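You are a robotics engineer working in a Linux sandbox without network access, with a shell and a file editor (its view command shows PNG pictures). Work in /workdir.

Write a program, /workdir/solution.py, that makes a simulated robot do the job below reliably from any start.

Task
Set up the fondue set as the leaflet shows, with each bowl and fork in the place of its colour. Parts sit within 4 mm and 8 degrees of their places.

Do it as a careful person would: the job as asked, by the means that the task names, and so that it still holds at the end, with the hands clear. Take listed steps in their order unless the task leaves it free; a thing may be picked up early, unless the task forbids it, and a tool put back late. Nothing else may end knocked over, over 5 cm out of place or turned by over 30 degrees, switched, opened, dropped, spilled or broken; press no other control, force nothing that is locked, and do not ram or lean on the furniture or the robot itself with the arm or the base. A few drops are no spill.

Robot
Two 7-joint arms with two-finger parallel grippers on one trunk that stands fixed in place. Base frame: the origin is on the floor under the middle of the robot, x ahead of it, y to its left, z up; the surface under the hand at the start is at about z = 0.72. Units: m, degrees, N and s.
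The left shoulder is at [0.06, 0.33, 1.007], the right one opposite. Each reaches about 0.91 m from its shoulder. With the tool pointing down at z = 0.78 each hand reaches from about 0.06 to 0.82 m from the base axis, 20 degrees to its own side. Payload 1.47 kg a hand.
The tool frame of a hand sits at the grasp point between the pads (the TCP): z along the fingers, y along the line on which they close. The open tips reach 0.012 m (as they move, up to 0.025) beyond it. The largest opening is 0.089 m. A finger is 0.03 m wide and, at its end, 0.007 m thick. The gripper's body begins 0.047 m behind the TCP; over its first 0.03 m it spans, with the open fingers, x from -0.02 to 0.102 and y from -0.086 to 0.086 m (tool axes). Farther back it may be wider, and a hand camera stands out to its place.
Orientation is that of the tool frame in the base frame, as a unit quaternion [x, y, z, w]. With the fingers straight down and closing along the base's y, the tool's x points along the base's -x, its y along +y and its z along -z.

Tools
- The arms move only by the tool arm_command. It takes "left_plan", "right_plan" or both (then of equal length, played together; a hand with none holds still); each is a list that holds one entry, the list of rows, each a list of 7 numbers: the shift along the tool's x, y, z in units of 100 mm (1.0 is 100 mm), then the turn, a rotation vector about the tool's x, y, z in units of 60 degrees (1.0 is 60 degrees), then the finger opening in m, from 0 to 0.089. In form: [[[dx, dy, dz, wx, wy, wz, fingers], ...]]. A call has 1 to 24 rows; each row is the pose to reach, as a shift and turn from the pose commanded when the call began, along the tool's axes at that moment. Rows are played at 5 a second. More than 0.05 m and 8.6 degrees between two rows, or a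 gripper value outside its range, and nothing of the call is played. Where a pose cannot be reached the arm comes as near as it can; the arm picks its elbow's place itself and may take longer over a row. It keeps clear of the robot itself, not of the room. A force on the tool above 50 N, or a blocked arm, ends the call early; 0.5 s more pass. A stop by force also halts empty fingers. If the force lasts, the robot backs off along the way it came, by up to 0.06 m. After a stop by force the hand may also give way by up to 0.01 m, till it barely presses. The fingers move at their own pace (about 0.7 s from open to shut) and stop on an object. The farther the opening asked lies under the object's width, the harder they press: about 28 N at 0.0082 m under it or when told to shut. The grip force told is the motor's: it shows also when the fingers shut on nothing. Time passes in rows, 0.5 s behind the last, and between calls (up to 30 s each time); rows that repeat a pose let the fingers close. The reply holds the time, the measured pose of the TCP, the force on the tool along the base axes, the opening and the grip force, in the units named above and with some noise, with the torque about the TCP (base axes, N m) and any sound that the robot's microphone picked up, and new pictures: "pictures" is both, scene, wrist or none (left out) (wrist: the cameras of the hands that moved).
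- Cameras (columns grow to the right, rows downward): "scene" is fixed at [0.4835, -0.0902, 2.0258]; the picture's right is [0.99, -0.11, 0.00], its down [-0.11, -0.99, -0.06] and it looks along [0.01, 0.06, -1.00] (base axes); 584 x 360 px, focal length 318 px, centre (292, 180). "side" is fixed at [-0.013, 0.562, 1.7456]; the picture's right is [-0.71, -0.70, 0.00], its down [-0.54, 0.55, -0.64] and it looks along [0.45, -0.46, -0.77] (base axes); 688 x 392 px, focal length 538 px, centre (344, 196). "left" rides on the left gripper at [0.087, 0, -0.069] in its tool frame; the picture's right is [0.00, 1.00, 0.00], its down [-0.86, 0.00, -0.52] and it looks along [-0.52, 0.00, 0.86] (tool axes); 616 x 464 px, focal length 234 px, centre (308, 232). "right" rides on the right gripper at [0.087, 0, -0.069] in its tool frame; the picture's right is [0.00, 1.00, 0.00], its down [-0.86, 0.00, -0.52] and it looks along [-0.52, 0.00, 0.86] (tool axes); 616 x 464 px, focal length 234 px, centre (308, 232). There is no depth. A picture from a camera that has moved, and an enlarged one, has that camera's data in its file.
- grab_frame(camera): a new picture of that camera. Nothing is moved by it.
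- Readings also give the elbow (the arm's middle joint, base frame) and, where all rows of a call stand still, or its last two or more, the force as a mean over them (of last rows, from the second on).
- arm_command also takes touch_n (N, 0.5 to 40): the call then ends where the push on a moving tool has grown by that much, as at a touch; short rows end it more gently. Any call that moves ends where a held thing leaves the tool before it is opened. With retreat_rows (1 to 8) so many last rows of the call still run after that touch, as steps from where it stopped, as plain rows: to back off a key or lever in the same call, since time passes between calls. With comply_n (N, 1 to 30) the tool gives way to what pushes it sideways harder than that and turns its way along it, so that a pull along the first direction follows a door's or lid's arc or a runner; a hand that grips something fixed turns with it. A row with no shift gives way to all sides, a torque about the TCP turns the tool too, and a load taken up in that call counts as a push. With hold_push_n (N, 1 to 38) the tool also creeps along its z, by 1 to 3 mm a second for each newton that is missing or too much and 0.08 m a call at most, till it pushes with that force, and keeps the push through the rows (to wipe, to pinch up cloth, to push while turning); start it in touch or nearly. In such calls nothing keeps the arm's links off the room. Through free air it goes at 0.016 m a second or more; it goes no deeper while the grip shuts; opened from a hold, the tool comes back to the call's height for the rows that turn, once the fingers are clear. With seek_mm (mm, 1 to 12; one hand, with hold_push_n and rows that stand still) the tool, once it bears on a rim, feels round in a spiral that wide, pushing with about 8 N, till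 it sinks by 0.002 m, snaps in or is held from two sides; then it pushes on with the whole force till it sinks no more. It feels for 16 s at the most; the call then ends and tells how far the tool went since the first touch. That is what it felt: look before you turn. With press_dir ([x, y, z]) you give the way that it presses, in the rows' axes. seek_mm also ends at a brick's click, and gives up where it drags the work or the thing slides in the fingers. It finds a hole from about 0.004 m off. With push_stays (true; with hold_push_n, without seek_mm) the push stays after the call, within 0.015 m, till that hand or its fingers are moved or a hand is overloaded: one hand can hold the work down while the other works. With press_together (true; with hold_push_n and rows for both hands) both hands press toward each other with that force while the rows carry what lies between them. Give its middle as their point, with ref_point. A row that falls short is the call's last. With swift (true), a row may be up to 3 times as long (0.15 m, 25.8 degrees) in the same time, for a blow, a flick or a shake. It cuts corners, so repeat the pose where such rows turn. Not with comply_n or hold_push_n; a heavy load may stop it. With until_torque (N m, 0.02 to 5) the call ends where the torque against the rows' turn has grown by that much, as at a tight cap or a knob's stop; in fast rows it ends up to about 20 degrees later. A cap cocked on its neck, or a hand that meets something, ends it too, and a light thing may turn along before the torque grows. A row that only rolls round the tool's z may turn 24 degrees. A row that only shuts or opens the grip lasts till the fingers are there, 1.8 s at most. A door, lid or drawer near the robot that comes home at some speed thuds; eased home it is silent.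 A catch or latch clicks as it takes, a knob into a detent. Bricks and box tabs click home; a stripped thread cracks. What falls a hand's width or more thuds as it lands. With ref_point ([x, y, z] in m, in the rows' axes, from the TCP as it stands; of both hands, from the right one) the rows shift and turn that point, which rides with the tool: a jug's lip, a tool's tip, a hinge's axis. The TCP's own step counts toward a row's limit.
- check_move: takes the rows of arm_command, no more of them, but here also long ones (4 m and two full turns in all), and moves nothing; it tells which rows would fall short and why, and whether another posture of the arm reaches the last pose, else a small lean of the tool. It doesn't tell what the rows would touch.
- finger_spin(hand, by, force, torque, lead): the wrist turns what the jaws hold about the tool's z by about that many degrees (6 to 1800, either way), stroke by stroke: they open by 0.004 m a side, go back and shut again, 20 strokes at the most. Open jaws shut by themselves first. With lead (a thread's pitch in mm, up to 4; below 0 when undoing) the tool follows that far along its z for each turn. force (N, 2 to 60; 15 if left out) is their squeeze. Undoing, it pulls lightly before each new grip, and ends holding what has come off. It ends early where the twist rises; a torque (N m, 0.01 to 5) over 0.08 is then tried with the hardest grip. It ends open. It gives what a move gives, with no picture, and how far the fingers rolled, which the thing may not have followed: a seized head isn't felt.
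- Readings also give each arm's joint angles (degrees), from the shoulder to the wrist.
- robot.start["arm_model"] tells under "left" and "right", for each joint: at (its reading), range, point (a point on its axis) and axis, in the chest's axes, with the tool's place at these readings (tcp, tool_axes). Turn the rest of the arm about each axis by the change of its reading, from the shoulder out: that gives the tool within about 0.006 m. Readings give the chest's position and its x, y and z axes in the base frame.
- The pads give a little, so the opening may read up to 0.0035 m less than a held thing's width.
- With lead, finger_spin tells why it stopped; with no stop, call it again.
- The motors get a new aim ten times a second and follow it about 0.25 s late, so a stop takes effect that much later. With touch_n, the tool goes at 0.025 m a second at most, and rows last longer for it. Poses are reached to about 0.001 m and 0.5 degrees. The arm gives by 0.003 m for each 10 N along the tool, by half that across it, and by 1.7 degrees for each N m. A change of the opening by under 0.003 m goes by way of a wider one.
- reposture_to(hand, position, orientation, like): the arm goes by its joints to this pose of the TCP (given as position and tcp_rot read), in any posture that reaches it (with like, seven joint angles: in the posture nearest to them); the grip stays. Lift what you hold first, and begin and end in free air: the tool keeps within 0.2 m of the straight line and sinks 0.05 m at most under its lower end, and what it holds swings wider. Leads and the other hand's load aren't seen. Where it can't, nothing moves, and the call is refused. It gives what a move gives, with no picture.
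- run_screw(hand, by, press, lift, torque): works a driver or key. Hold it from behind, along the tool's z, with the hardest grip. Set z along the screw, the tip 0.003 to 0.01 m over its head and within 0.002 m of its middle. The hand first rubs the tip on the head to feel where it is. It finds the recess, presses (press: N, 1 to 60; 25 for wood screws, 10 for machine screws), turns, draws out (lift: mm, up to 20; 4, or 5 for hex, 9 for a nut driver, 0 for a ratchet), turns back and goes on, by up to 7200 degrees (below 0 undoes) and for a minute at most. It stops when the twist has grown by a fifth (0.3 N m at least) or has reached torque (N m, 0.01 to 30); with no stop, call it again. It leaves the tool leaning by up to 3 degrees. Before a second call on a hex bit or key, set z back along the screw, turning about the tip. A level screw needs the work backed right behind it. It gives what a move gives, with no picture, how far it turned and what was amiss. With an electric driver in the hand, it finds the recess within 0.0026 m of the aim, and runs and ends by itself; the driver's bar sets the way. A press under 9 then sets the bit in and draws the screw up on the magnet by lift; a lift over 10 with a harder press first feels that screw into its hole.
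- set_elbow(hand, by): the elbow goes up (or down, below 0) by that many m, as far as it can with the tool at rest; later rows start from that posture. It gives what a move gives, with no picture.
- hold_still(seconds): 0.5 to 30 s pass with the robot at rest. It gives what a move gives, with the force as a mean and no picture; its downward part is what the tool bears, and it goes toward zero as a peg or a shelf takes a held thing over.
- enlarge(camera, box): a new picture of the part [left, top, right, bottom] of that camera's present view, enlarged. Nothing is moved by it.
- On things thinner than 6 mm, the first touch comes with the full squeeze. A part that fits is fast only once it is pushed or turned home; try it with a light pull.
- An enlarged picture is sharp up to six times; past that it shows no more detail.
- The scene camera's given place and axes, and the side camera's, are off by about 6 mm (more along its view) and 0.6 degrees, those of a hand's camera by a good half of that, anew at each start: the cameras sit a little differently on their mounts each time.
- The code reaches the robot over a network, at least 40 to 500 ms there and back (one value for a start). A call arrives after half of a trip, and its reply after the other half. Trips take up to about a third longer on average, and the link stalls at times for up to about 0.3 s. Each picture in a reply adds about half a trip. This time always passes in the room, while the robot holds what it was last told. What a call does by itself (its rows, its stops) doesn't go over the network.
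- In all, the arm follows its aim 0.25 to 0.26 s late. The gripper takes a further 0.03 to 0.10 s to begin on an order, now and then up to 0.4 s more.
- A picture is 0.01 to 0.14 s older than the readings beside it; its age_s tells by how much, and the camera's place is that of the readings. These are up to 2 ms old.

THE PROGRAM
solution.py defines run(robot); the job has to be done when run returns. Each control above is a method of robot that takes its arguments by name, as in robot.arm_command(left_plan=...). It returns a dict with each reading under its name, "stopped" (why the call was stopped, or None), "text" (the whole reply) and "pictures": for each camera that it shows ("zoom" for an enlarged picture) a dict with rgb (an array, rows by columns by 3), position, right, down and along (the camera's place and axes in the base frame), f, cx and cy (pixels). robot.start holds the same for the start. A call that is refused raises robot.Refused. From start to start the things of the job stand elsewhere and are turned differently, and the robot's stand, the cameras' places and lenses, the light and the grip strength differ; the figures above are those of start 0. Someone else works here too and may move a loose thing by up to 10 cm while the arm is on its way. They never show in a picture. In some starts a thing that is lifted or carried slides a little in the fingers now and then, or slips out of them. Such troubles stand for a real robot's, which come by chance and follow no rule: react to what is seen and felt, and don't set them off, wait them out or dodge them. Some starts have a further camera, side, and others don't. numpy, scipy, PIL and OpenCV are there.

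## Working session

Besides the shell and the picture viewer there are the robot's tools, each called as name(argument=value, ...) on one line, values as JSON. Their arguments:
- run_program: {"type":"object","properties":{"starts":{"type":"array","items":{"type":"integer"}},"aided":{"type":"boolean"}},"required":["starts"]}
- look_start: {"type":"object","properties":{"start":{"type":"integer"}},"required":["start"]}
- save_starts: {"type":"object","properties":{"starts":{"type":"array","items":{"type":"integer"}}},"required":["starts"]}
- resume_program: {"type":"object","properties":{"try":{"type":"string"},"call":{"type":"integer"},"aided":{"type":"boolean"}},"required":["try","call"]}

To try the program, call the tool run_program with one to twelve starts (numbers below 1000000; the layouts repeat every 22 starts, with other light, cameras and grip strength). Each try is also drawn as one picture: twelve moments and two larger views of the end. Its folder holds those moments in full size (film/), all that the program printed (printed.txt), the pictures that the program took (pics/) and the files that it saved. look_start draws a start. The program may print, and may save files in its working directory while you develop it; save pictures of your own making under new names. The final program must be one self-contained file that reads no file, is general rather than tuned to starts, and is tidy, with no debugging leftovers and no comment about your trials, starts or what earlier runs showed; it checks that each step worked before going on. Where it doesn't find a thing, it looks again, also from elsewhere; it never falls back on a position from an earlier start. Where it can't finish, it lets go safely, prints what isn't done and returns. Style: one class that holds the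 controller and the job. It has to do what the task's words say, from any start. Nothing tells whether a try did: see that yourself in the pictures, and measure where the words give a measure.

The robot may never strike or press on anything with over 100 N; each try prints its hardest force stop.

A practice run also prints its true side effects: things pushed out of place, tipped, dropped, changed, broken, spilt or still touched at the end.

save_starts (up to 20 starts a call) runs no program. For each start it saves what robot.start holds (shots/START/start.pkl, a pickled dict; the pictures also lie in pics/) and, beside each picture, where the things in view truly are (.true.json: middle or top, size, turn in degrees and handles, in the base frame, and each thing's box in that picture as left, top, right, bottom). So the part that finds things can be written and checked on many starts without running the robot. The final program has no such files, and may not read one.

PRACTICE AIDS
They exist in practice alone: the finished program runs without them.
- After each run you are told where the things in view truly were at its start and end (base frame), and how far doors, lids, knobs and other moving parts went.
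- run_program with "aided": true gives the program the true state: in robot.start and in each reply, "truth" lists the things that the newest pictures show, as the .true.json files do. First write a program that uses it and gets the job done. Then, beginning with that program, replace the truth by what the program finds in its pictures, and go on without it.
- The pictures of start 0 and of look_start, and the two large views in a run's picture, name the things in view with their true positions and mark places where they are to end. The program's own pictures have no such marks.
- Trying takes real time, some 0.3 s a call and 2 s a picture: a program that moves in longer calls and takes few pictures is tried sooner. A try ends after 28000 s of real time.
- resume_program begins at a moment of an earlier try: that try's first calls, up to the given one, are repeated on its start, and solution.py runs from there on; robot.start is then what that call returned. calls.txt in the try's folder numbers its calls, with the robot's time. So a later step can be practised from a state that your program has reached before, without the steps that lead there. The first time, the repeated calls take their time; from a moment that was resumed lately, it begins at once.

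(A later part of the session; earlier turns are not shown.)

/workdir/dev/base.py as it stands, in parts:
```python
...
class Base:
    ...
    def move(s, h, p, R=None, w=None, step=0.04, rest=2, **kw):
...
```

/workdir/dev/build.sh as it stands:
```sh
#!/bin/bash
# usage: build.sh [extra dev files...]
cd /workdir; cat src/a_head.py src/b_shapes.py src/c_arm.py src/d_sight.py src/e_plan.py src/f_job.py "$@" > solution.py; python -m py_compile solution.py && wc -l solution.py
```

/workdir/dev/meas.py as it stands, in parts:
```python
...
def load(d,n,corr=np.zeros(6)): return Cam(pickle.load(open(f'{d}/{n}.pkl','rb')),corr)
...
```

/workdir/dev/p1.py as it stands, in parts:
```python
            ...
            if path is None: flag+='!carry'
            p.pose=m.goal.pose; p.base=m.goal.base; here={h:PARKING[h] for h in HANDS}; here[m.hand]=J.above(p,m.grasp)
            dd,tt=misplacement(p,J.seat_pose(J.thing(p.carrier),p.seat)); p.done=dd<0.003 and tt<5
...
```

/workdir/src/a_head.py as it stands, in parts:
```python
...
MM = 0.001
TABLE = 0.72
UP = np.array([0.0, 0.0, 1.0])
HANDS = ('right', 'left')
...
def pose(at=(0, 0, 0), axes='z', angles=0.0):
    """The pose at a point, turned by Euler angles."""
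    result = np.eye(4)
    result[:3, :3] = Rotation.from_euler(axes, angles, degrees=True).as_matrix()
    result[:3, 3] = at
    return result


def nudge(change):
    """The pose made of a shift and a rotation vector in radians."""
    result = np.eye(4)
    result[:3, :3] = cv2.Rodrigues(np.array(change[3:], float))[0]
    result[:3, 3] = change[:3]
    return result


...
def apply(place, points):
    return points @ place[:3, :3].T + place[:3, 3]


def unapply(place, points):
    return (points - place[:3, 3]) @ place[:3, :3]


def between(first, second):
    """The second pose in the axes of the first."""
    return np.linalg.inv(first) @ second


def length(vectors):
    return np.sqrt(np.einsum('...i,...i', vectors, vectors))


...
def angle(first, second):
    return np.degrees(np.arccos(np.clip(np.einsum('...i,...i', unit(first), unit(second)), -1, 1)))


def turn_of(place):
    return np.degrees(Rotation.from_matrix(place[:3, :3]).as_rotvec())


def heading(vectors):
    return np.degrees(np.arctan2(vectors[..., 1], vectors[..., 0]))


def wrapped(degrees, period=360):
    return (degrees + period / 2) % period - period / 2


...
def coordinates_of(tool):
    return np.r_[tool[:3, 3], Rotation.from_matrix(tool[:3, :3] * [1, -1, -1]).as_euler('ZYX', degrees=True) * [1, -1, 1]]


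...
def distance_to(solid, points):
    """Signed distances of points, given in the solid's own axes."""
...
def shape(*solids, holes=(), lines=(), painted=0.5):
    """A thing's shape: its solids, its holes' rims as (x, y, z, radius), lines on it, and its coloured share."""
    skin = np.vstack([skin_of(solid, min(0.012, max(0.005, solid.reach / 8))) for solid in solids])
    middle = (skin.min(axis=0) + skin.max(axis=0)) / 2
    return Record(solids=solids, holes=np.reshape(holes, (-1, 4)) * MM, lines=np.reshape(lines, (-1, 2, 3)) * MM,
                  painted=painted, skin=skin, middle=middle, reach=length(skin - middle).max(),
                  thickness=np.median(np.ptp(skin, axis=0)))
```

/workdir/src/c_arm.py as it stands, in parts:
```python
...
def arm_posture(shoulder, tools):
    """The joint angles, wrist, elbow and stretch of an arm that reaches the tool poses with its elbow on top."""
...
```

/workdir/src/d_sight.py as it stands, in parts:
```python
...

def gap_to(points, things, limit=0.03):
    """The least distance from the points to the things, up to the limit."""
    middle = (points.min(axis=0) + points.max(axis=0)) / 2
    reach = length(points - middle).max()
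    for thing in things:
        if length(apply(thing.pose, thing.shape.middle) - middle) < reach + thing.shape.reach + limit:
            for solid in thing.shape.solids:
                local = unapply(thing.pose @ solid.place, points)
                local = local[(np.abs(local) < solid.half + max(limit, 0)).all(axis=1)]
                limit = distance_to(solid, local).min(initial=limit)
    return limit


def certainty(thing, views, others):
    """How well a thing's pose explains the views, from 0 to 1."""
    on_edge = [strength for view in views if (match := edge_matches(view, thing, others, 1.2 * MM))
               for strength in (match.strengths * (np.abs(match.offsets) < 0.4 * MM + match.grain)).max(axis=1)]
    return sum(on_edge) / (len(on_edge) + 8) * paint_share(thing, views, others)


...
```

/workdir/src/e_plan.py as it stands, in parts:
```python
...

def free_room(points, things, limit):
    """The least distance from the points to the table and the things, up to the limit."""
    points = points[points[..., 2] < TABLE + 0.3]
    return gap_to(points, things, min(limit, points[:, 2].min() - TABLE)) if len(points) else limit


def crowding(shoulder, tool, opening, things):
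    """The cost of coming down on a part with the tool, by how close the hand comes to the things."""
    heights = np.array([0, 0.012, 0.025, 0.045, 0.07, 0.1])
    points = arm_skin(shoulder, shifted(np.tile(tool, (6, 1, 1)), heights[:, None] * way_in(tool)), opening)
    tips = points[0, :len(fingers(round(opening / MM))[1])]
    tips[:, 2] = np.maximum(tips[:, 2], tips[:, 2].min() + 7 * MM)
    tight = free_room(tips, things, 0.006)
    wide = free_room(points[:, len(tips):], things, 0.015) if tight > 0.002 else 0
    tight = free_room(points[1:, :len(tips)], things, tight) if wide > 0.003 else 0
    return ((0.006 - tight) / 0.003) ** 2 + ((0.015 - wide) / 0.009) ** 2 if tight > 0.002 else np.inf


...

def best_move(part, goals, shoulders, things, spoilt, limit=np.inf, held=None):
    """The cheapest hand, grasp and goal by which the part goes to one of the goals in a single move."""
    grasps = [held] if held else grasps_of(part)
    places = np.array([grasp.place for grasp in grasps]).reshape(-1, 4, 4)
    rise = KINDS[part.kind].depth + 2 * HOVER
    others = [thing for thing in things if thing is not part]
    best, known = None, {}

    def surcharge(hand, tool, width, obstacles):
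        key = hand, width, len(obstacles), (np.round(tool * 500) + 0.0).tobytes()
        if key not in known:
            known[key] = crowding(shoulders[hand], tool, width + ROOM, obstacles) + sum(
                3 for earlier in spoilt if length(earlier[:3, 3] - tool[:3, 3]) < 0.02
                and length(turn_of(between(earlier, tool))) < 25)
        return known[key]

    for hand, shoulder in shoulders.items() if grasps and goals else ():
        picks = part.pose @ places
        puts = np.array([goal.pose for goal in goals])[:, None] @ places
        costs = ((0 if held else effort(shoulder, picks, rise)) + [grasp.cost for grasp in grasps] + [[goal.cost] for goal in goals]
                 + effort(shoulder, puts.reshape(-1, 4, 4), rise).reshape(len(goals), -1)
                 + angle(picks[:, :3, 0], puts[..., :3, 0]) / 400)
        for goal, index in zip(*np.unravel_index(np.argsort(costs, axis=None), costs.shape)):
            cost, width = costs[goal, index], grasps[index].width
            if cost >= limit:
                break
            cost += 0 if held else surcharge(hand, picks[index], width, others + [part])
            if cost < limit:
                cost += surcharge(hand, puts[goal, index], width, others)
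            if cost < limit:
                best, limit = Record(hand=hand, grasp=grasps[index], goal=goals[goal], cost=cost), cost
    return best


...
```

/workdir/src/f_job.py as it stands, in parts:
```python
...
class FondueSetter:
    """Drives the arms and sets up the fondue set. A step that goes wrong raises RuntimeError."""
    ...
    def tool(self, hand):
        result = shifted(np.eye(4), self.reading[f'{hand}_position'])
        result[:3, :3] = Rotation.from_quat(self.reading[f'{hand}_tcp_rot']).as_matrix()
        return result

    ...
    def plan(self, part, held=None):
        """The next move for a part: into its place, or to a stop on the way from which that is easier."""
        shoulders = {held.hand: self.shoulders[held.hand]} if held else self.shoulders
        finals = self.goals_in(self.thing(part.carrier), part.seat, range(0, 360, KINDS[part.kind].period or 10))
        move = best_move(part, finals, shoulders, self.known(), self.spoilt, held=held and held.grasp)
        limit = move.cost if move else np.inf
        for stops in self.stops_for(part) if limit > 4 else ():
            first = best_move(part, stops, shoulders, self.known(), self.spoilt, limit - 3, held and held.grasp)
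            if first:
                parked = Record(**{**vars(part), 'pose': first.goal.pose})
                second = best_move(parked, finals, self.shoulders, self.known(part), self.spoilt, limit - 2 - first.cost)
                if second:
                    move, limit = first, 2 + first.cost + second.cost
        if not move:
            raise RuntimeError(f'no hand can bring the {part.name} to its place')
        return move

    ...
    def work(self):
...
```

```bash
cd /workdir; python - <<'E'
s=open('src/d_sight.py').read()
a=s.index('def gap_to('); b=s.index('def certainty(')
s=s[:a]+s[b:]
open('src/d_sight.py','w').write(s)
s=open('src/e_plan.py').read()
a=s.index('def free_room('); b=s.index('def crowding(')
s=s[:a]+'''def free_room(points, things, limit):
    """The least distance from the points to the table and the things, up to the limit."""
    columns = np.ascontiguousarray(points.reshape(-1, 3).T)
    low, high = columns.min(axis=1), columns.max(axis=1)
    limit = min(limit, low[2] - TABLE)
    for thing, solid in ((thing, solid) for thing in things for solid in thing.shape.solids):
        place = thing.pose @ solid.place
        centre, half = place[:3, 3], np.abs(place[:3, :3]) @ solid.half + max(limit, 0)
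        if (centre - half < high).all() and (centre + half > low).all():
            near = columns
            for axis in (2, 0, 1):
                near = near.compress(np.abs(near[axis] - centre[axis]) < half[axis], axis=1)
            limit = distance_to(solid, unapply(place, near.T)).min(initial=limit)
    return limit


'''+s[b:]
s=s.replace("            if cost >= limit:\n                break","            if cost >= 0.85 * limit - 0.05:\n                break")
s=s.replace("def best_move(part, goals, shoulders, things, spoilt, limit=np.inf, held=None):","def best_move(part, goals, shoulders, things, spoilt, limit=np.inf, held=None):")
s=s.replace('''    for hand, shoulder in shoulders.items() if grasps and goals else ():
''','''    for rank, (hand, shoulder) in enumerate(shoulders.items() if grasps else ()):
''').replace("+ angle(picks[:, :3, 0], puts[..., :3, 0]) / 400)","+ angle(picks[:, :3, 0], puts[..., :3, 0]) / 400 + 0.3 * rank)")
s=s.replace('''goes to one of the goals in a single move."""''','''goes to one of the goals in a single move.

    The first of the shoulders' hands is preferred, and tool poses that went wrong earlier are avoided."""''')
open('src/e_plan.py','w').write(s)
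s=open('src/f_job.py').read()
s=s.replace("        shoulders = {held.hand: self.shoulders[held.hand]} if held else self.shoulders\n","        hands = [held.hand] if held else sorted(HANDS, key=lambda hand: hand != self.active)\n        shoulders = {hand: self.shoulders[hand] for hand in hands}\n")
open('src/f_job.py','w').write(s)
s=open('dev/p1.py').read()
s=s.replace("p.pose=m.goal.pose; p.base=m.goal.base;","p.pose=m.goal.pose; p.base=m.goal.base; J.active=m.hand;")
open('dev/p1.py','w').write(s)
E
export OMP_NUM_THREADS=1 OPENBLAS_NUM_THREADS=1; timeout 400 python dev/p1.py 0 1 2 3 4 5 6 7 8 9 10 > /tmp/a.txt & timeout 400 python dev/p1.py 11 12 13 14 15 16 17 18 19 20 21 > /tmp/b.txt; wait; cat /tmp/a.txt /tmp/b.txt
```

```text
0 12s cu:r-10/0.1 te:r-20/0.2 le:r-0/0.0 le:r-0/0.0 le:r10/0.1 ri:r-0/0.1 bB:r20/0.3 gB:r-10/0.2 yB:l-10/0.6 rB:l-0/0.1 bF:l10/0.3 gF:l-0/0.2 yF:l-0/0.2 rF:l-0/0.2 po:l10/0.1 li:r-0/0.3
1 15s cu:r-10/0.0 te:r-0/0.0 le:r-0/0.0 le:r-0/0.0 le:r10/0.1 ri:r10/0.3 bB:r-0/0.0 gB:l10/0.6 yB:l40w/4.9 rB:r10/0.4 bF:l20/0.7 gF:l30/0.6 yF:l30/1.0 rF:l-40/1.5 po:r-0/0.7 li:r-0/0.1
2 12s cu:r-10/0.1 te:r-0/0.0 le:r-0/0.0 le:r-0/0.0 le:r10/0.1 ri:r-0/0.2 bB:r20/0.4 gB:l10/0.5 yB:l10/0.5 rB:l-10/0.1 bF:l10/0.3 gF:l20/0.4 yF:l20/0.4 rF:l30/0.6 po:l-0/0.7 li:r-0/0.3
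3 9s cu:r-10/0.1 te:r40/1.5 le:r10/0.1 le:r20/0.2 le:l10/0.4 ri:r-0/0.4 bB:l20/0.6 gB:l-40w/3.3 yB:l10/0.3 rB:l-10/0.0 bF:l-40/2.3 gF:l-40/1.5 yF:l30/0.7 rF:l30/0.5 po:l-0/0.1 li:l20/0.4
4 17s cu:r-10/0.1 te:r-0/0.0 le:r-0/0.0 le:r-0/0.0 le:r10/0.1 ri:r-20/0.6 bB:r-0/0.0 gB:l30/2.0>> gB:r10/0.6 yB:r10/0.4 rB:l-10/0.4 bF:l40/2.0>> bF:r30/0.8 gF:r-40/1.9 yF:l-50/2.0 rF:l-50/1.5 po:r-0/0.5 li:r20/0.2
5 11s cu:r-10/0.1 te:r-10/0.1 le:r-0/0.0 le:r-0/0.0 le:r10/0.1 ri:r-0/0.2 bB:r10/0.1 gB:l-10/0.6 yB:l-0/1.2 rB:l20/0.2 bF:l-0/0.0 gF:l-0/0.0 yF:l-0/0.0 rF:l10/0.1 po:l-0/0.2 li:r-0/0.3
6 9s cu:r-0/0.0 te:r10/0.1 le:r-0/0.0 le:r-0/0.0 le:r10/0.1 ri:r-0/0.1 bB:r-0/0.0 gB:l-10/0.8 yB:l10/0.3 rB:l-10/0.0 bF:l-0/0.2 gF:l10/0.2 yF:l10/0.2 rF:l20/0.4 po:l-0/0.4 li:r-0/0.3
7 15s cu:r-10/0.1 te:r-10/0.1 le:r10/0.1 le:r20/0.2 le:l-0/0.3 ri:r10/0.8 bB:l-0/0.3 gB:l20/2.4 yB:l20/1.4 rB:l20/0.3 bF:l20/0.4 gF:l20/0.5 yF:l30/0.8 rF:l30/1.1 po:r-0/0.7 li:r10/0.0
8 10s cu:r-0/0.0 te:r-0/0.0 le:r-0/0.0 le:r-0/0.0 le:r-0/0.0 ri:r-0/0.1 bB:r30/0.9 gB:r10/0.8 yB:r10/0.2 rB:l10/0.4 bF:l20/0.4 gF:l20/0.4 yF:l10/0.3 rF:l20/0.4 po:r-0/0.7 li:r10/0.1
9 8s cu:r-0/0.0 te:r-10/0.1 le:r-0/0.0 le:r-0/0.0 le:r10/0.1 ri:r-0/0.1 bB:l20/0.9 gB:l-0/1.3 yB:l-10/0.1 rB:l-10/0.1 bF:l-0/0.2 gF:l-0/0.2 yF:l-0/0.2 rF:l-0/0.2 po:l-0/0.0 li:r-0/0.3
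10 6s cu:r-10/0.1 te:r-0/0.0 le:r20/0.3 le:l-0/0.3 le:l-0/0.0 ri:r-0/0.4 bB:l-0/0.3 gB:r10/0.5 yB:l-20/0.5 rB:l-0/0.0 bF:l30/0.6 gF:l30/0.4 yF:l20/0.3 rF:l20/0.2 po:r-10/0.4 li:r-0/0.0
11 15s cu:r-10/0.2 te:r-20/0.2 le:r-0/0.0 le:r-0/0.0 le:r10/0.1 ri:r-0/0.0 bB:l-10/0.4 gB:r10/0.6 yB:l10/0.5 rB:l30/0.9 bF:l20/0.3 gF:l20/0.2 yF:l10/0.2 rF:l10/0.0 po:l-0/0.3 li:r-0/0.3
12 24s cu:r-0/0.1 te:r-0/0.0 le:r-0/0.0 le:r-0/0.0 le:r10/0.1 ri:r-0/0.0 bB:l-0/0.5 gB:l10/0.2 yB:l-40w/3.9!carry rB:l-10/0.1 bF:l20/0.2 gF:l10/0.1 yF:l10/0.1 rF:l-0/0.0 po:l10/0.4 li:r-0/0.3
13 8s cu:r-10/0.0 te:r-0/0.0 le:r-0/0.0 le:r-0/0.0 le:r10/0.1 ri:r-0/0.0 bB:r-0/0.0 gB:r10/0.1 yB:r-10/0.3 rB:r20/0.4 bF:l-40/1.7>> bF:r20/0.5 gF:r-40/1.9 yF:l30/1.5 rF:l30/0.8 po:r-0/0.3 li:r10/0.0
14 10s cu:r-10/0.1 te:r-10/0.0 le:r-0/0.0 le:r10/0.1 le:r10/0.1 ri:r-0/0.1 bB:r20/0.3 gB:r-10/0.1 yB:l10/0.7 rB:l-20/0.7 bF:l-0/0.2 gF:l-0/0.2 yF:l10/0.3 rF:l20/0.4 po:l10/0.3 li:r-0/0.3
15 14s cu:r-10/0.1 te:r-20/0.2 le:r-0/0.0 le:r-0/0.0 le:r10/0.1 ri:r-0/0.1 bB:r20/0.6 gB:l-10/1.3 yB:l-10/0.1 rB:l20/0.2 bF:l10/0.3 gF:l-0/0.2 yF:l-0/0.2 rF:l-0/0.2 po:l20/0.4 li:r-0/0.3
16 12s cu:r10/0.1 te:r-10/0.1 le:r-0/0.0 le:r10/0.1 le:r10/0.1 ri:r-0/0.2 bB:r20/0.3 gB:l-10/0.7 yellow bowl:FAIL rB:r20/0.7 bF:l20/0.5 gF:l20/0.3 yF:l20/0.5 rF:l30/0.5 po:r-0/0.5 li:r20/0.2
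17 9s cu:r-10/0.1 te:r30/1.1 le:r10/0.1 le:r20/0.2 le:l-0/0.3 ri:r-0/0.4 bB:l20/1.4 gB:l10/0.6 yB:l10/0.3 rB:l-0/0.0 bF:l30/0.8 gF:l30/0.5 yF:l20/0.4 rF:l20/0.2 po:r-0/0.4 li:r10/0.1
18 9s cu:r-20/0.2 te:r-10/0.1 le:r-0/0.0 le:r10/0.1 le:r10/0.1 ri:r-0/0.0 bB:l10/0.4 gB:l-10/0.2 yB:l-10/0.4 rB:l-10/0.1 bF:l10/0.1 gF:l10/0.1 yF:l-0/0.0 rF:l-0/0.0 po:l-0/0.4 li:r-0/0.3
19 8s cu:r-10/0.1 te:r-10/0.1 le:r-0/0.0 le:r-0/0.0 le:r10/0.1 ri:r-0/0.0 bB:r-0/0.0 gB:r10/0.3 yB:r30/0.6 red bowl:FAIL bF:l20/0.5 gF:l20/0.2 yF:l10/0.1 rF:l10/0.1 po:l10/0.3 li:r-0/0.3
20 18s cu:r-10/0.0 te:r-10/0.1 le:r-0/0.0 le:r-0/0.0 le:r10/0.1 ri:r-0/0.0 bB:r-10/0.0 gB:l-10/0.8 yB:l-20/0.4 rB:l-40w/3.0!carry bF:l20/0.3 gF:l20/0.2 yF:l10/0.2 rF:l10/0.1 po:l-0/0.3 li:r-0/0.3
21 33s cu:r-20/0.3 te:r-10/0.0 le:r-0/0.0 le:r10/0.1 le:r20/0.2 ri:r-0/0.0 bB:l-40w/3.2!carry gB:l-10/0.1 yB:l-20/1.0 rB:l-10/0.1 bF:l10/0.2 gF:l10/0.1 yF:l10/0.1 rF:l-0/0.1 po:l-0/0.2 li:r-0/0.3
```

```bash
cd /workdir; cat > dev/trace.py <<'E'


# ======== development trace (not part of the final program)
import pickle, time, traceback
_log = open('log.txt', 'w'); _views = []; _state = Record(truth=[], calls=0, job=None, t0=time.time())
def say(*a): print(f"[{_state.calls} {_state.job.reading.get('time_s', 0):.0f}s]", *a, file=_log, flush=True)
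_NAMES = {'cup': 'candle cup', 'tea light': 'tea light', 'ring': 'pot ring', 'pot': 'fondue pot', 'lid': 'fondue lid', 'leg': 'stand leg', 'board': 'fondue board'}
def true_of(t):
    n = _NAMES.get(t.kind, f'{t.colour} dip bowl' if t.kind == 'bowl' else f'{t.colour} fondue fork')
    c = [x for x in _state.truth if x['name'] == n]
    return min(c, key=lambda x: length(np.array(x['centre']) - apply(t.pose, t.shape.middle))) if c and t.pose is not None else None
def versus(t):
    if t.pose is None: return 'lost'
    x = true_of(t); s = f"{apply(t.pose, t.shape.middle).round(4)} tilt {angle(t.pose[:3, 2], UP):.1f} yaw {heading(t.pose[:3, 0]):.1f}"
    if x: s += f" | err {((apply(t.pose, t.shape.middle) - x['centre']) / MM).round(1)} true tilt {x['tilt']} yaw {x['yaw']}"
    return s
class Proxy:
    def __init__(s, r): s._r = r
    def __getattr__(s, n):
        f = getattr(s._r, n)
        if n in ('start', 'Refused'): return f
        def g(**k):
            _state.calls += 1
            try: r = f(**k)
            except s._r.Refused as e: say('REFUSED', n, e); raise
            if r.get('truth') is not None and r.get('pictures'): _state.truth = r['truth']
            if n == 'arm_command':
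                h = 'right' if 'right_plan' in k else 'left'; J = _state.job; T0 = J.tool(h); row = k[h + '_plan'][0][-1]
                want = T0 @ nudge(np.r_[np.array(row[:3]) * 0.1, np.radians(row[3:6]) * 60]); old = J.reading; J.reading = r; T = J.tool(h); J.reading = old
                q = np.array(r[h + '_joint angles']); nat = arm_posture(J.shoulders[h], T[None]).joints[0]
                say(f"   {h[0]} n{len(k[h + '_plan'][0])} {'T%g' % k['touch_n'] if 'touch_n' in k else ''} at {coordinates_of(T)[:3].round(4)} {coordinates_of(T)[3:].round(1)} miss {((T[:3, 3] - want[:3, 3]) / MM).round(1)} {length(turn_of(between(T, want))):.1f} w {r[h + '_width'] / MM:.1f} F {r[h + '_ft_force']} dq {np.abs(wrapped(q - nat)).max():.0f}",
                    ('STOP ' + str(r['stopped'])) if r['stopped'] else '', *[f'{a}={b}' for a, b in r.items() if 'sound' in a or 'heard' in a], q.round().tolist() if r['stopped'] and 'touch' not in r['stopped'] else '')
            elif n != 'enlarge': say('  ', n, r['stopped'])
            return r
        return g
def wrap(name, after=None, before=None):
    f = getattr(FondueSetter, name)
    def g(self, *a, **k):
        if before: before(self, *a, **k)
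        r = f(self, *a, **k)
        if after: after(self, r, *a, **k)
        return r
    setattr(FondueSetter, name, g)
def snapshot(J): return [(t.name, t.kind, t.colour, None if t.pose is None else t.pose.copy()) for t in J.things]
def after_view(J, v, hand, pts):
    v.call = _state.calls
    _views.append(dict(call=_state.calls, hand=hand, mount=J.mounts[hand].copy(), tool=v.body.pose, width=J.reading[hand + '_width'], before=snapshot(J), truth=_state.truth, fits=[], held=J.load.part.name if J.load else None))
wrap('view', after_view)
_refine = refine
def refine(thing, views, others, play, reach=0.008, frame=None):
    p0 = thing.pose; r = _refine(thing, views, others, play, reach, frame); _state.sure = r; _state.last = (p0, thing.pose, play, reach, frame); return r
def after_measure(J, r, t, views, *a, **k):
    say('measure', t.name, 'OK' if r else 'FAILED', f'{_state.sure:.2f} moved {((apply(_state.last[1], t.shape.middle) - apply(_state.last[0], t.shape.middle)) / MM).round(1)}', versus(t))
    _views[-1]['fits'].append((t.name, *_state.last, _state.sure))
wrap('measure', after_measure)
wrap('search', lambda J, r, t, *a, **k: say('search', t.name, r, versus(t), f'cpu {time.process_time():.0f}'))
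wrap('plan', lambda J, m, p, *a, **k: say('PLAN', p.name, m.hand, f'lean {coordinates_of(m.grasp.place)[4]:.0f} width {m.grasp.width / MM:.0f} cost {m.cost:.2f} to {m.goal.base.name} {m.goal.seat} spin {m.goal.spin} cpu {time.process_time():.0f}'))
wrap('set_in', lambda J, r, seated, d: say('set_in', r, f'left {(J.tool(J.load.hand)[2, 3] - seated[2, 3]) / MM:.1f}'))
wrap('survey', lambda J, r: say('mounts', [np.r_[m[:3, 3] / MM, turn_of(m)].round(2) for m in J.mounts.values()]))
_print = print
def print(*a, **k):
    _print(*a, **k)
    if 'file' not in k: say('PRINT', *a)
def run(robot):
    J = _state.job = FondueSetter(Proxy(robot))
    try: J.work()
    except Exception: say(traceback.format_exc()); _print(traceback.format_exc()[-600:])
    finally:
        pickle.dump(dict(views=_views, end=snapshot(J), mounts=J.mounts), open('trace.pkl', 'wb')); say(f'real {time.time() - _state.t0:.0f}s cpu {time.process_time():.0f}s')
E
dev/build.sh dev/trace.py
```

```text
1256 solution.py
```

run_program(starts=[0], aided=true)

```text
start 0: the program ran to its end; ended at 101 s after 32 calls; force stops 0; side effects: none; picture: runs/011_start0/film.png
truly, at the start (base frame, m): fondue board middle [0.543, -0.08, 0.779], turned -1.0 degrees; stand leg middle [0.415, 0.195, 0.768], turned -90.0 degrees; stand leg middle [0.47, 0.195, 0.768], turned -90.0 degrees; stand leg middle [0.525, 0.195, 0.768], turned -90.0 degrees; candle cup middle [0.378, -0.539, 0.732], turned 54.0 degrees; tea light middle [0.311, -0.427, 0.728], turned -75.0 degrees; pot ring middle [0.597, -0.278, 0.744], turned -90.0 degrees; fondue pot middle [0.455, -0.31, 0.758], turned 0.0 degrees; fondue lid middle [0.537, -0.471, 0.75], turned -90.0 degrees; red dip bowl middle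 [0.499, 0.082, 0.741], turned -45.0 degrees; red fondue fork middle [0.64, 0.245, 0.824], turned -90.0 degrees; yellow dip bowl middle [0.647, 0.408, 0.741], turned -33.0 degrees; yellow fondue fork middle [0.64, 0.345, 0.824], turned -90.0 degrees; green dip bowl middle [0.36, 0.1, 0.741], turned -15.0 degrees; green fondue fork middle [0.64, 0.195, 0.824], turned -90.0 degrees; blue dip bowl middle [0.521, 0.252, 0.749], turned -32.0 degrees
truly, at the end (base frame, m): fondue board middle [0.543, -0.08, 0.779], turned -1.0 degrees; stand leg middle [0.415, 0.195, 0.768], turned -90.0 degrees; stand leg middle [0.47, 0.195, 0.768], turned -90.0 degrees; stand leg middle [0.525, 0.195, 0.768], turned -90.0 degrees; candle cup middle [0.378, -0.539, 0.732], turned 54.0 degrees; tea light middle [0.311, -0.427, 0.728], turned -75.0 degrees; pot ring middle [0.597, -0.278, 0.744], turned -90.0 degrees; fondue pot middle [0.455, -0.31, 0.758], turned 0.0 degrees; fondue lid middle [0.537, -0.471, 0.75], turned -90.0 degrees; red dip bowl middle [0.499, 0.082, 0.741], turned -45.0 degrees; red fondue fork middle [0.64, 0.245, 0.824], turned -90.0 degrees; yellow dip bowl middle [0.647, 0.408, 0.741], turned -33.0 degrees; yellow fondue fork middle [0.64, 0.345, 0.824], turned -90.0 degrees; green dip bowl middle [0.36, 0.1, 0.741], turned -15.0 degrees; green fondue fork middle [0.64, 0.195, 0.824], turned -90.0 degrees; blue dip bowl middle [0.521, 0.252, 0.749], turned -32.0 degrees
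2]),
                   key=lambda entry: -entry[0])
  File "solution.py", line 599, in <genexpr>
    found = sorted((entry for view in views for entry in likely_poses(thing, view, stances, centre, radius)[:12]),
                                                         ~~~~~~~~~~~~^^^^^^^^^^^^^^^^^^^^^^^^^^^^^^^^^^^^^^
  File "solution.py", line 544, in likely_poses
    spots = shifts[(lookup(view, promising[None], 0, tile + apply(stances[0], thing.shape.middle)[None], shifts) > 0)
                                                                  ~~~~~~~^^^
IndexError: list index out of range
```

```bash
cd /workdir && cat runs/011_start0/log.txt | head -100 && ls runs/011_start0 && wc -l src/*.py dev/*.py
```

```text
[1 0s]    r n24  at [ 0.3983 -0.3889  1.085 ] [16.7  8.  -0.1] miss [ 0.3 -1.3  0.4] 0.3 w 89.0 F [0.4, 0.3, -0.2] dq 26  
[2 5s]    r n6  at [ 0.3892 -0.439   1.0963] [-18.6  10.1   0.4] miss [ 0.3  0.8 -0.7] 0.4 w 89.0 F [0.7, -0.3, -0.9] dq 22  
[4 7s]    r n9  at [ 0.6221 -0.4317  1.0853] [-10.3  19.7   0. ] miss [-1.7  1.  -0.3] 0.3 w 89.0 F [0.6, 0.5, -0.1] dq 19  
[6 10s]    r n12  at [ 0.6922 -0.0959  1.1436] [20.7 30.4 -0.5] miss [ 1.8 -0.1  0.6] 0.6 w 89.0 F [0.0, -0.2, 0.1] dq 3  
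[8 13s]    r n9  at [ 0.4921 -0.077   1.0978] [30.2 10.1  0. ] miss [ 0.3 -0.3  0.8] 0.2 w 89.0 F [-0.7, 0.0, -0.2] dq 3  
[10 15s]    r n16  at [ 0.3283 -0.5506  1.1193] [-29.7  -0.1  -0.1] miss [-1.7 -0.6 -0.7] 0.4 w 89.0 F [-0.3, 0.3, 0.3] dq 40  
[11 19s]    l n24  at [0.3945 0.3039 1.1   ] [14.1  8.8 -0. ] miss [-0.5  0.7  0.7] 0.2 w 88.8 F [0.0, -0.3, -1.3] dq 8  
[12 25s]    l n5  at [0.407  0.2472 1.0963] [-13.3   9.7  -0.2] miss [-0.5 -0.7 -1.1] 0.4 w 88.8 F [-0.2, -0.3, -0.1] dq 10  
[14 26s]    l n9  at [0.6329 0.2788 1.0859] [-5.2 20.1 -0. ] miss [ 0.9 -0.2  0.1] 0.1 w 88.8 F [-0.3, 0.3, -0.5] dq 14  
[15 29s] search board True [ 0.5375 -0.0874  0.7733] tilt 0.0 yaw -1.0 | err [-5.5 -7.4 -5.7] true tilt 0 yaw -1.0 cpu 5
[16 29s]    l n21  at [ 0.5571 -0.0472  0.9921] [-116.2    9.7    0. ] miss [-0.3  0.1  0.5] 0.3 w 88.8 F [0.2, -0.1, 0.5] dq 4  
[18 38s]    l n15  at [ 0.5048 -0.0583  0.9913] [-41.1   9.8   0. ] miss [ 0.9 -0.5 -0.3] 0.2 w 88.8 F [-0.8, -0.1, -0.1] dq 5  
[20 41s]    l n17  at [ 0.4649 -0.1357  0.9798] [33.8 20.1 -0.3] miss [-0.   0.  -0.3] 0.4 w 88.8 F [0.9, 0.3, 0.5] dq 16  
[22 45s]    l n24  at [0.3592 0.3963 1.0897] [23.9  4.2 -0.3] miss [-1.3  1.1  1.4] 0.5 w 88.8 F [-0.1, -0.4, -0.2] dq 57  
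[23 51s]    l n8  at [0.3298 0.5476 1.1211] [29.8  0.4  0.2] miss [-0.2 -2.4  1.1] 0.5 w 88.8 F [-0.1, 0.0, 0.1] dq 80  
[24 53s]    r n24  at [ 0.4912 -0.113   1.0077] [-42.5   8.7  -0.1] miss [ 4.  -1.1  1.7] 0.3 w 89.0 F [-0.3, 0.2, 0.8] dq 15  
[25 58s]    r n5  at [ 0.5079 -0.0548  0.9908] [-48.2   9.9   0. ] miss [ 0.  -0.1 -0.4] 0.2 w 89.0 F [0.1, 0.1, 0.1] dq 18  
[27 60s]    r n13  at [ 0.4977 -0.1072  0.9908] [27.2 10.2  0. ] miss [-0.6  0.3 -0.4] 0.3 w 89.0 F [-0.1, 0.7, 0.7] dq 14  
[29 63s]    r n15  at [ 0.5559 -0.1726  0.9797] [ 1.017e+02  2.000e+01 -1.000e-01] miss [ 0.4 -0.7 -0.1] 0.3 w 89.0 F [0.2, -0.1, -0.7] dq 4  
[30 67s] search leaflet True [0.8169 0.0712 0.8526] tilt 0.0 yaw 8.2 cpu 13
[30 67s] search tray True [ 0.5249 -0.3405  0.7303] tilt 0.0 yaw -0.1 cpu 21
[30 67s] search rack True [0.5256 0.2698 0.7765] tilt 0.0 yaw 0.0 cpu 30
[30 67s] search pot True [ 0.4547 -0.3101  0.7581] tilt 0.5 yaw -0.9 | err [-0.3 -0.1  0.1] true tilt 0 yaw 0.0 cpu 49
[30 67s] search blue fork True [0.6411 0.2943 0.8245] tilt 0.4 yaw 90.0 cpu 49
[30 67s] search green fork True [0.6408 0.1959 0.8245] tilt 0.5 yaw 90.0 | err [0.8 0.9 0.5] true tilt 0 yaw -90.0 cpu 50
[30 67s] search yellow fork True [0.6408 0.3445 0.8246] tilt 0.5 yaw 90.0 | err [ 0.8 -0.5  0.6] true tilt 0 yaw -90.0 cpu 50
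[30 67s] search red fork False lost cpu 50
[30 67s] search ring True [ 0.5975 -0.2788  0.7436] tilt 0.4 yaw 29.9 | err [ 0.5 -0.8 -0.4] true tilt 0 yaw -90.0 cpu 58
[30 67s] search lid True [ 0.5369 -0.4713  0.749 ] tilt 12.1 yaw -0.1 | err [-0.1 -0.3 -1. ] true tilt 12 yaw -90.0 cpu 59
[30 67s] search leg True [0.4161 0.1954 0.7684] tilt 0.2 yaw 90.0 | err [1.1 0.4 0.4] true tilt 0 yaw -90.0 cpu 59
[30 67s] search leg True [ 0.5457 -0.0521  0.77  ] tilt 0.4 yaw -1.1 | err [  20.7 -247.1    2. ] true tilt 0 yaw -90.0 cpu 59
[30 67s] search leg True [0.4704 0.1967 0.7684] tilt 0.3 yaw 90.0 | err [0.4 1.7 0.4] true tilt 0 yaw -90.0 cpu 60
[30 67s] search blue bowl True [0.5211 0.2516 0.7486] tilt 1.3 yaw 0.0 | err [ 0.1 -0.4 -0.4] true tilt 0 yaw -32.0 cpu 61
[30 67s] search green bowl True [0.3599 0.1008 0.7417] tilt 0.9 yaw -0.0 | err [-0.1  0.8  0.7] true tilt 0 yaw -15.0 cpu 62
[30 67s] search yellow bowl True [0.6483 0.4082 0.7403] tilt 2.4 yaw 0.0 | err [ 1.3  0.2 -0.7] true tilt 0 yaw -33.0 cpu 63
[30 67s] search red bowl True [0.4988 0.0816 0.7412] tilt 0.9 yaw -0.0 | err [-0.2 -0.4  0.2] true tilt 0 yaw -45.0 cpu 64
[30 67s] search cup True [ 0.3783 -0.5394  0.7364] tilt 2.2 yaw -0.3 | err [ 0.3 -0.4  4.4] true tilt 0 yaw 54.0 cpu 68
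[30 67s] search tea light True [ 0.3121 -0.4275  0.7283] tilt 3.4 yaw 0.5 | err [ 1.1 -0.5  0.3] true tilt 0 yaw -75.0 cpu 71
[31 67s]    r n15  at [ 0.3897 -0.4658  1.0995] [26.7  9.8 -0.1] miss [-1.1 -1.   2.5] 0.3 w 89.0 F [-0.3, -0.6, 0.3] dq 10  
[32 100s] search red fork False lost cpu 71
[32 100s] Traceback (most recent call last):
  File "solution.py", line 1253, in run
    try: J.work()
         ~~~~~~^^
  File "solution.py", line 1176, in work
    self.survey()
    ~~~~~~~~~~~^^
  File "solution.py", line 1227, in g
    r = f(self, *a, **k)
  File "solution.py", line 1009, in survey
    self.find(thing)
    ~~~~~~~~~^^^^^^^
  File "solution.py", line 987, in find
    if self.search(thing, [view], spot, radius) or self.search(thing, [view], spot, radius, fallen=True):
                                                   ~~~~~~~~~~~^^^^^^^^^^^^^^^^^^^^^^^^^^^^^^^^^^^^^^^^^^
  File "solution.py", line 1227, in g
    r = f(self, *a, **k)
  File "solution.py", line 965, in search
    sure = locate(thing, views, others, stances_of(thing, fallen), np.array(centre), radius,
                  LOOSE if thing.kind in KINDS else FLAT * [1, 1, 300, 1, 1, 1])
  File "solution.py", line 599, in locate
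    found = sorted((entry for view in views for entry in likely_poses(thing, view, stances, centre, radius)[:12]),
                   key=lambda entry: -entry[0])
  File "solution.py", line 599, in <genexpr>
    found = sorted((entry for view in views for entry in likely_poses(thing, view, stances, centre, radius)[:12]),
                                                         ~~~~~~~~~~~~^^^^^^^^^^^^^^^^^^^^^^^^^^^^^^^^^^^^^^
  File "solution.py", line 544, in likely_poses
    spots = shifts[(lookup(view, promising[None], 0, tile + apply(stances[0], thing.shape.middle)[None], shifts) > 0)
                                                                  ~~~~~~~^^^
IndexError: list index out of range

[32 100s] real 175s cpu 71s
calls.txt
film
film.png
log.txt
pics
printed.txt
solution.py
trace.pkl
   223 src/a_head.py
    72 src/b_shapes.py
    62 src/c_arm.py
   262 src/d_sight.py
   168 src/e_plan.py
   400 src/f_job.py
    72 dev/base.py
    46 dev/collect.py
    18 dev/kin0.py
    14 dev/leafmosaic.py
    54 dev/lib.py
     6 dev/m1.py
    31 dev/m2.py
    32 dev/m3.py
    15 dev/m4.py
    14 dev/m5.py
    10 dev/m6.py
    28 dev/m7.py
    42 dev/meas.py
     9 dev/montage.py
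    14 dev/mv.py
    39 dev/p1.py
    44 dev/rz.py
     7 dev/show.py
    19 dev/t1.py
    33 dev/t2.py
    12 dev/tab.py
    69 dev/trace.py
  1815 total
```

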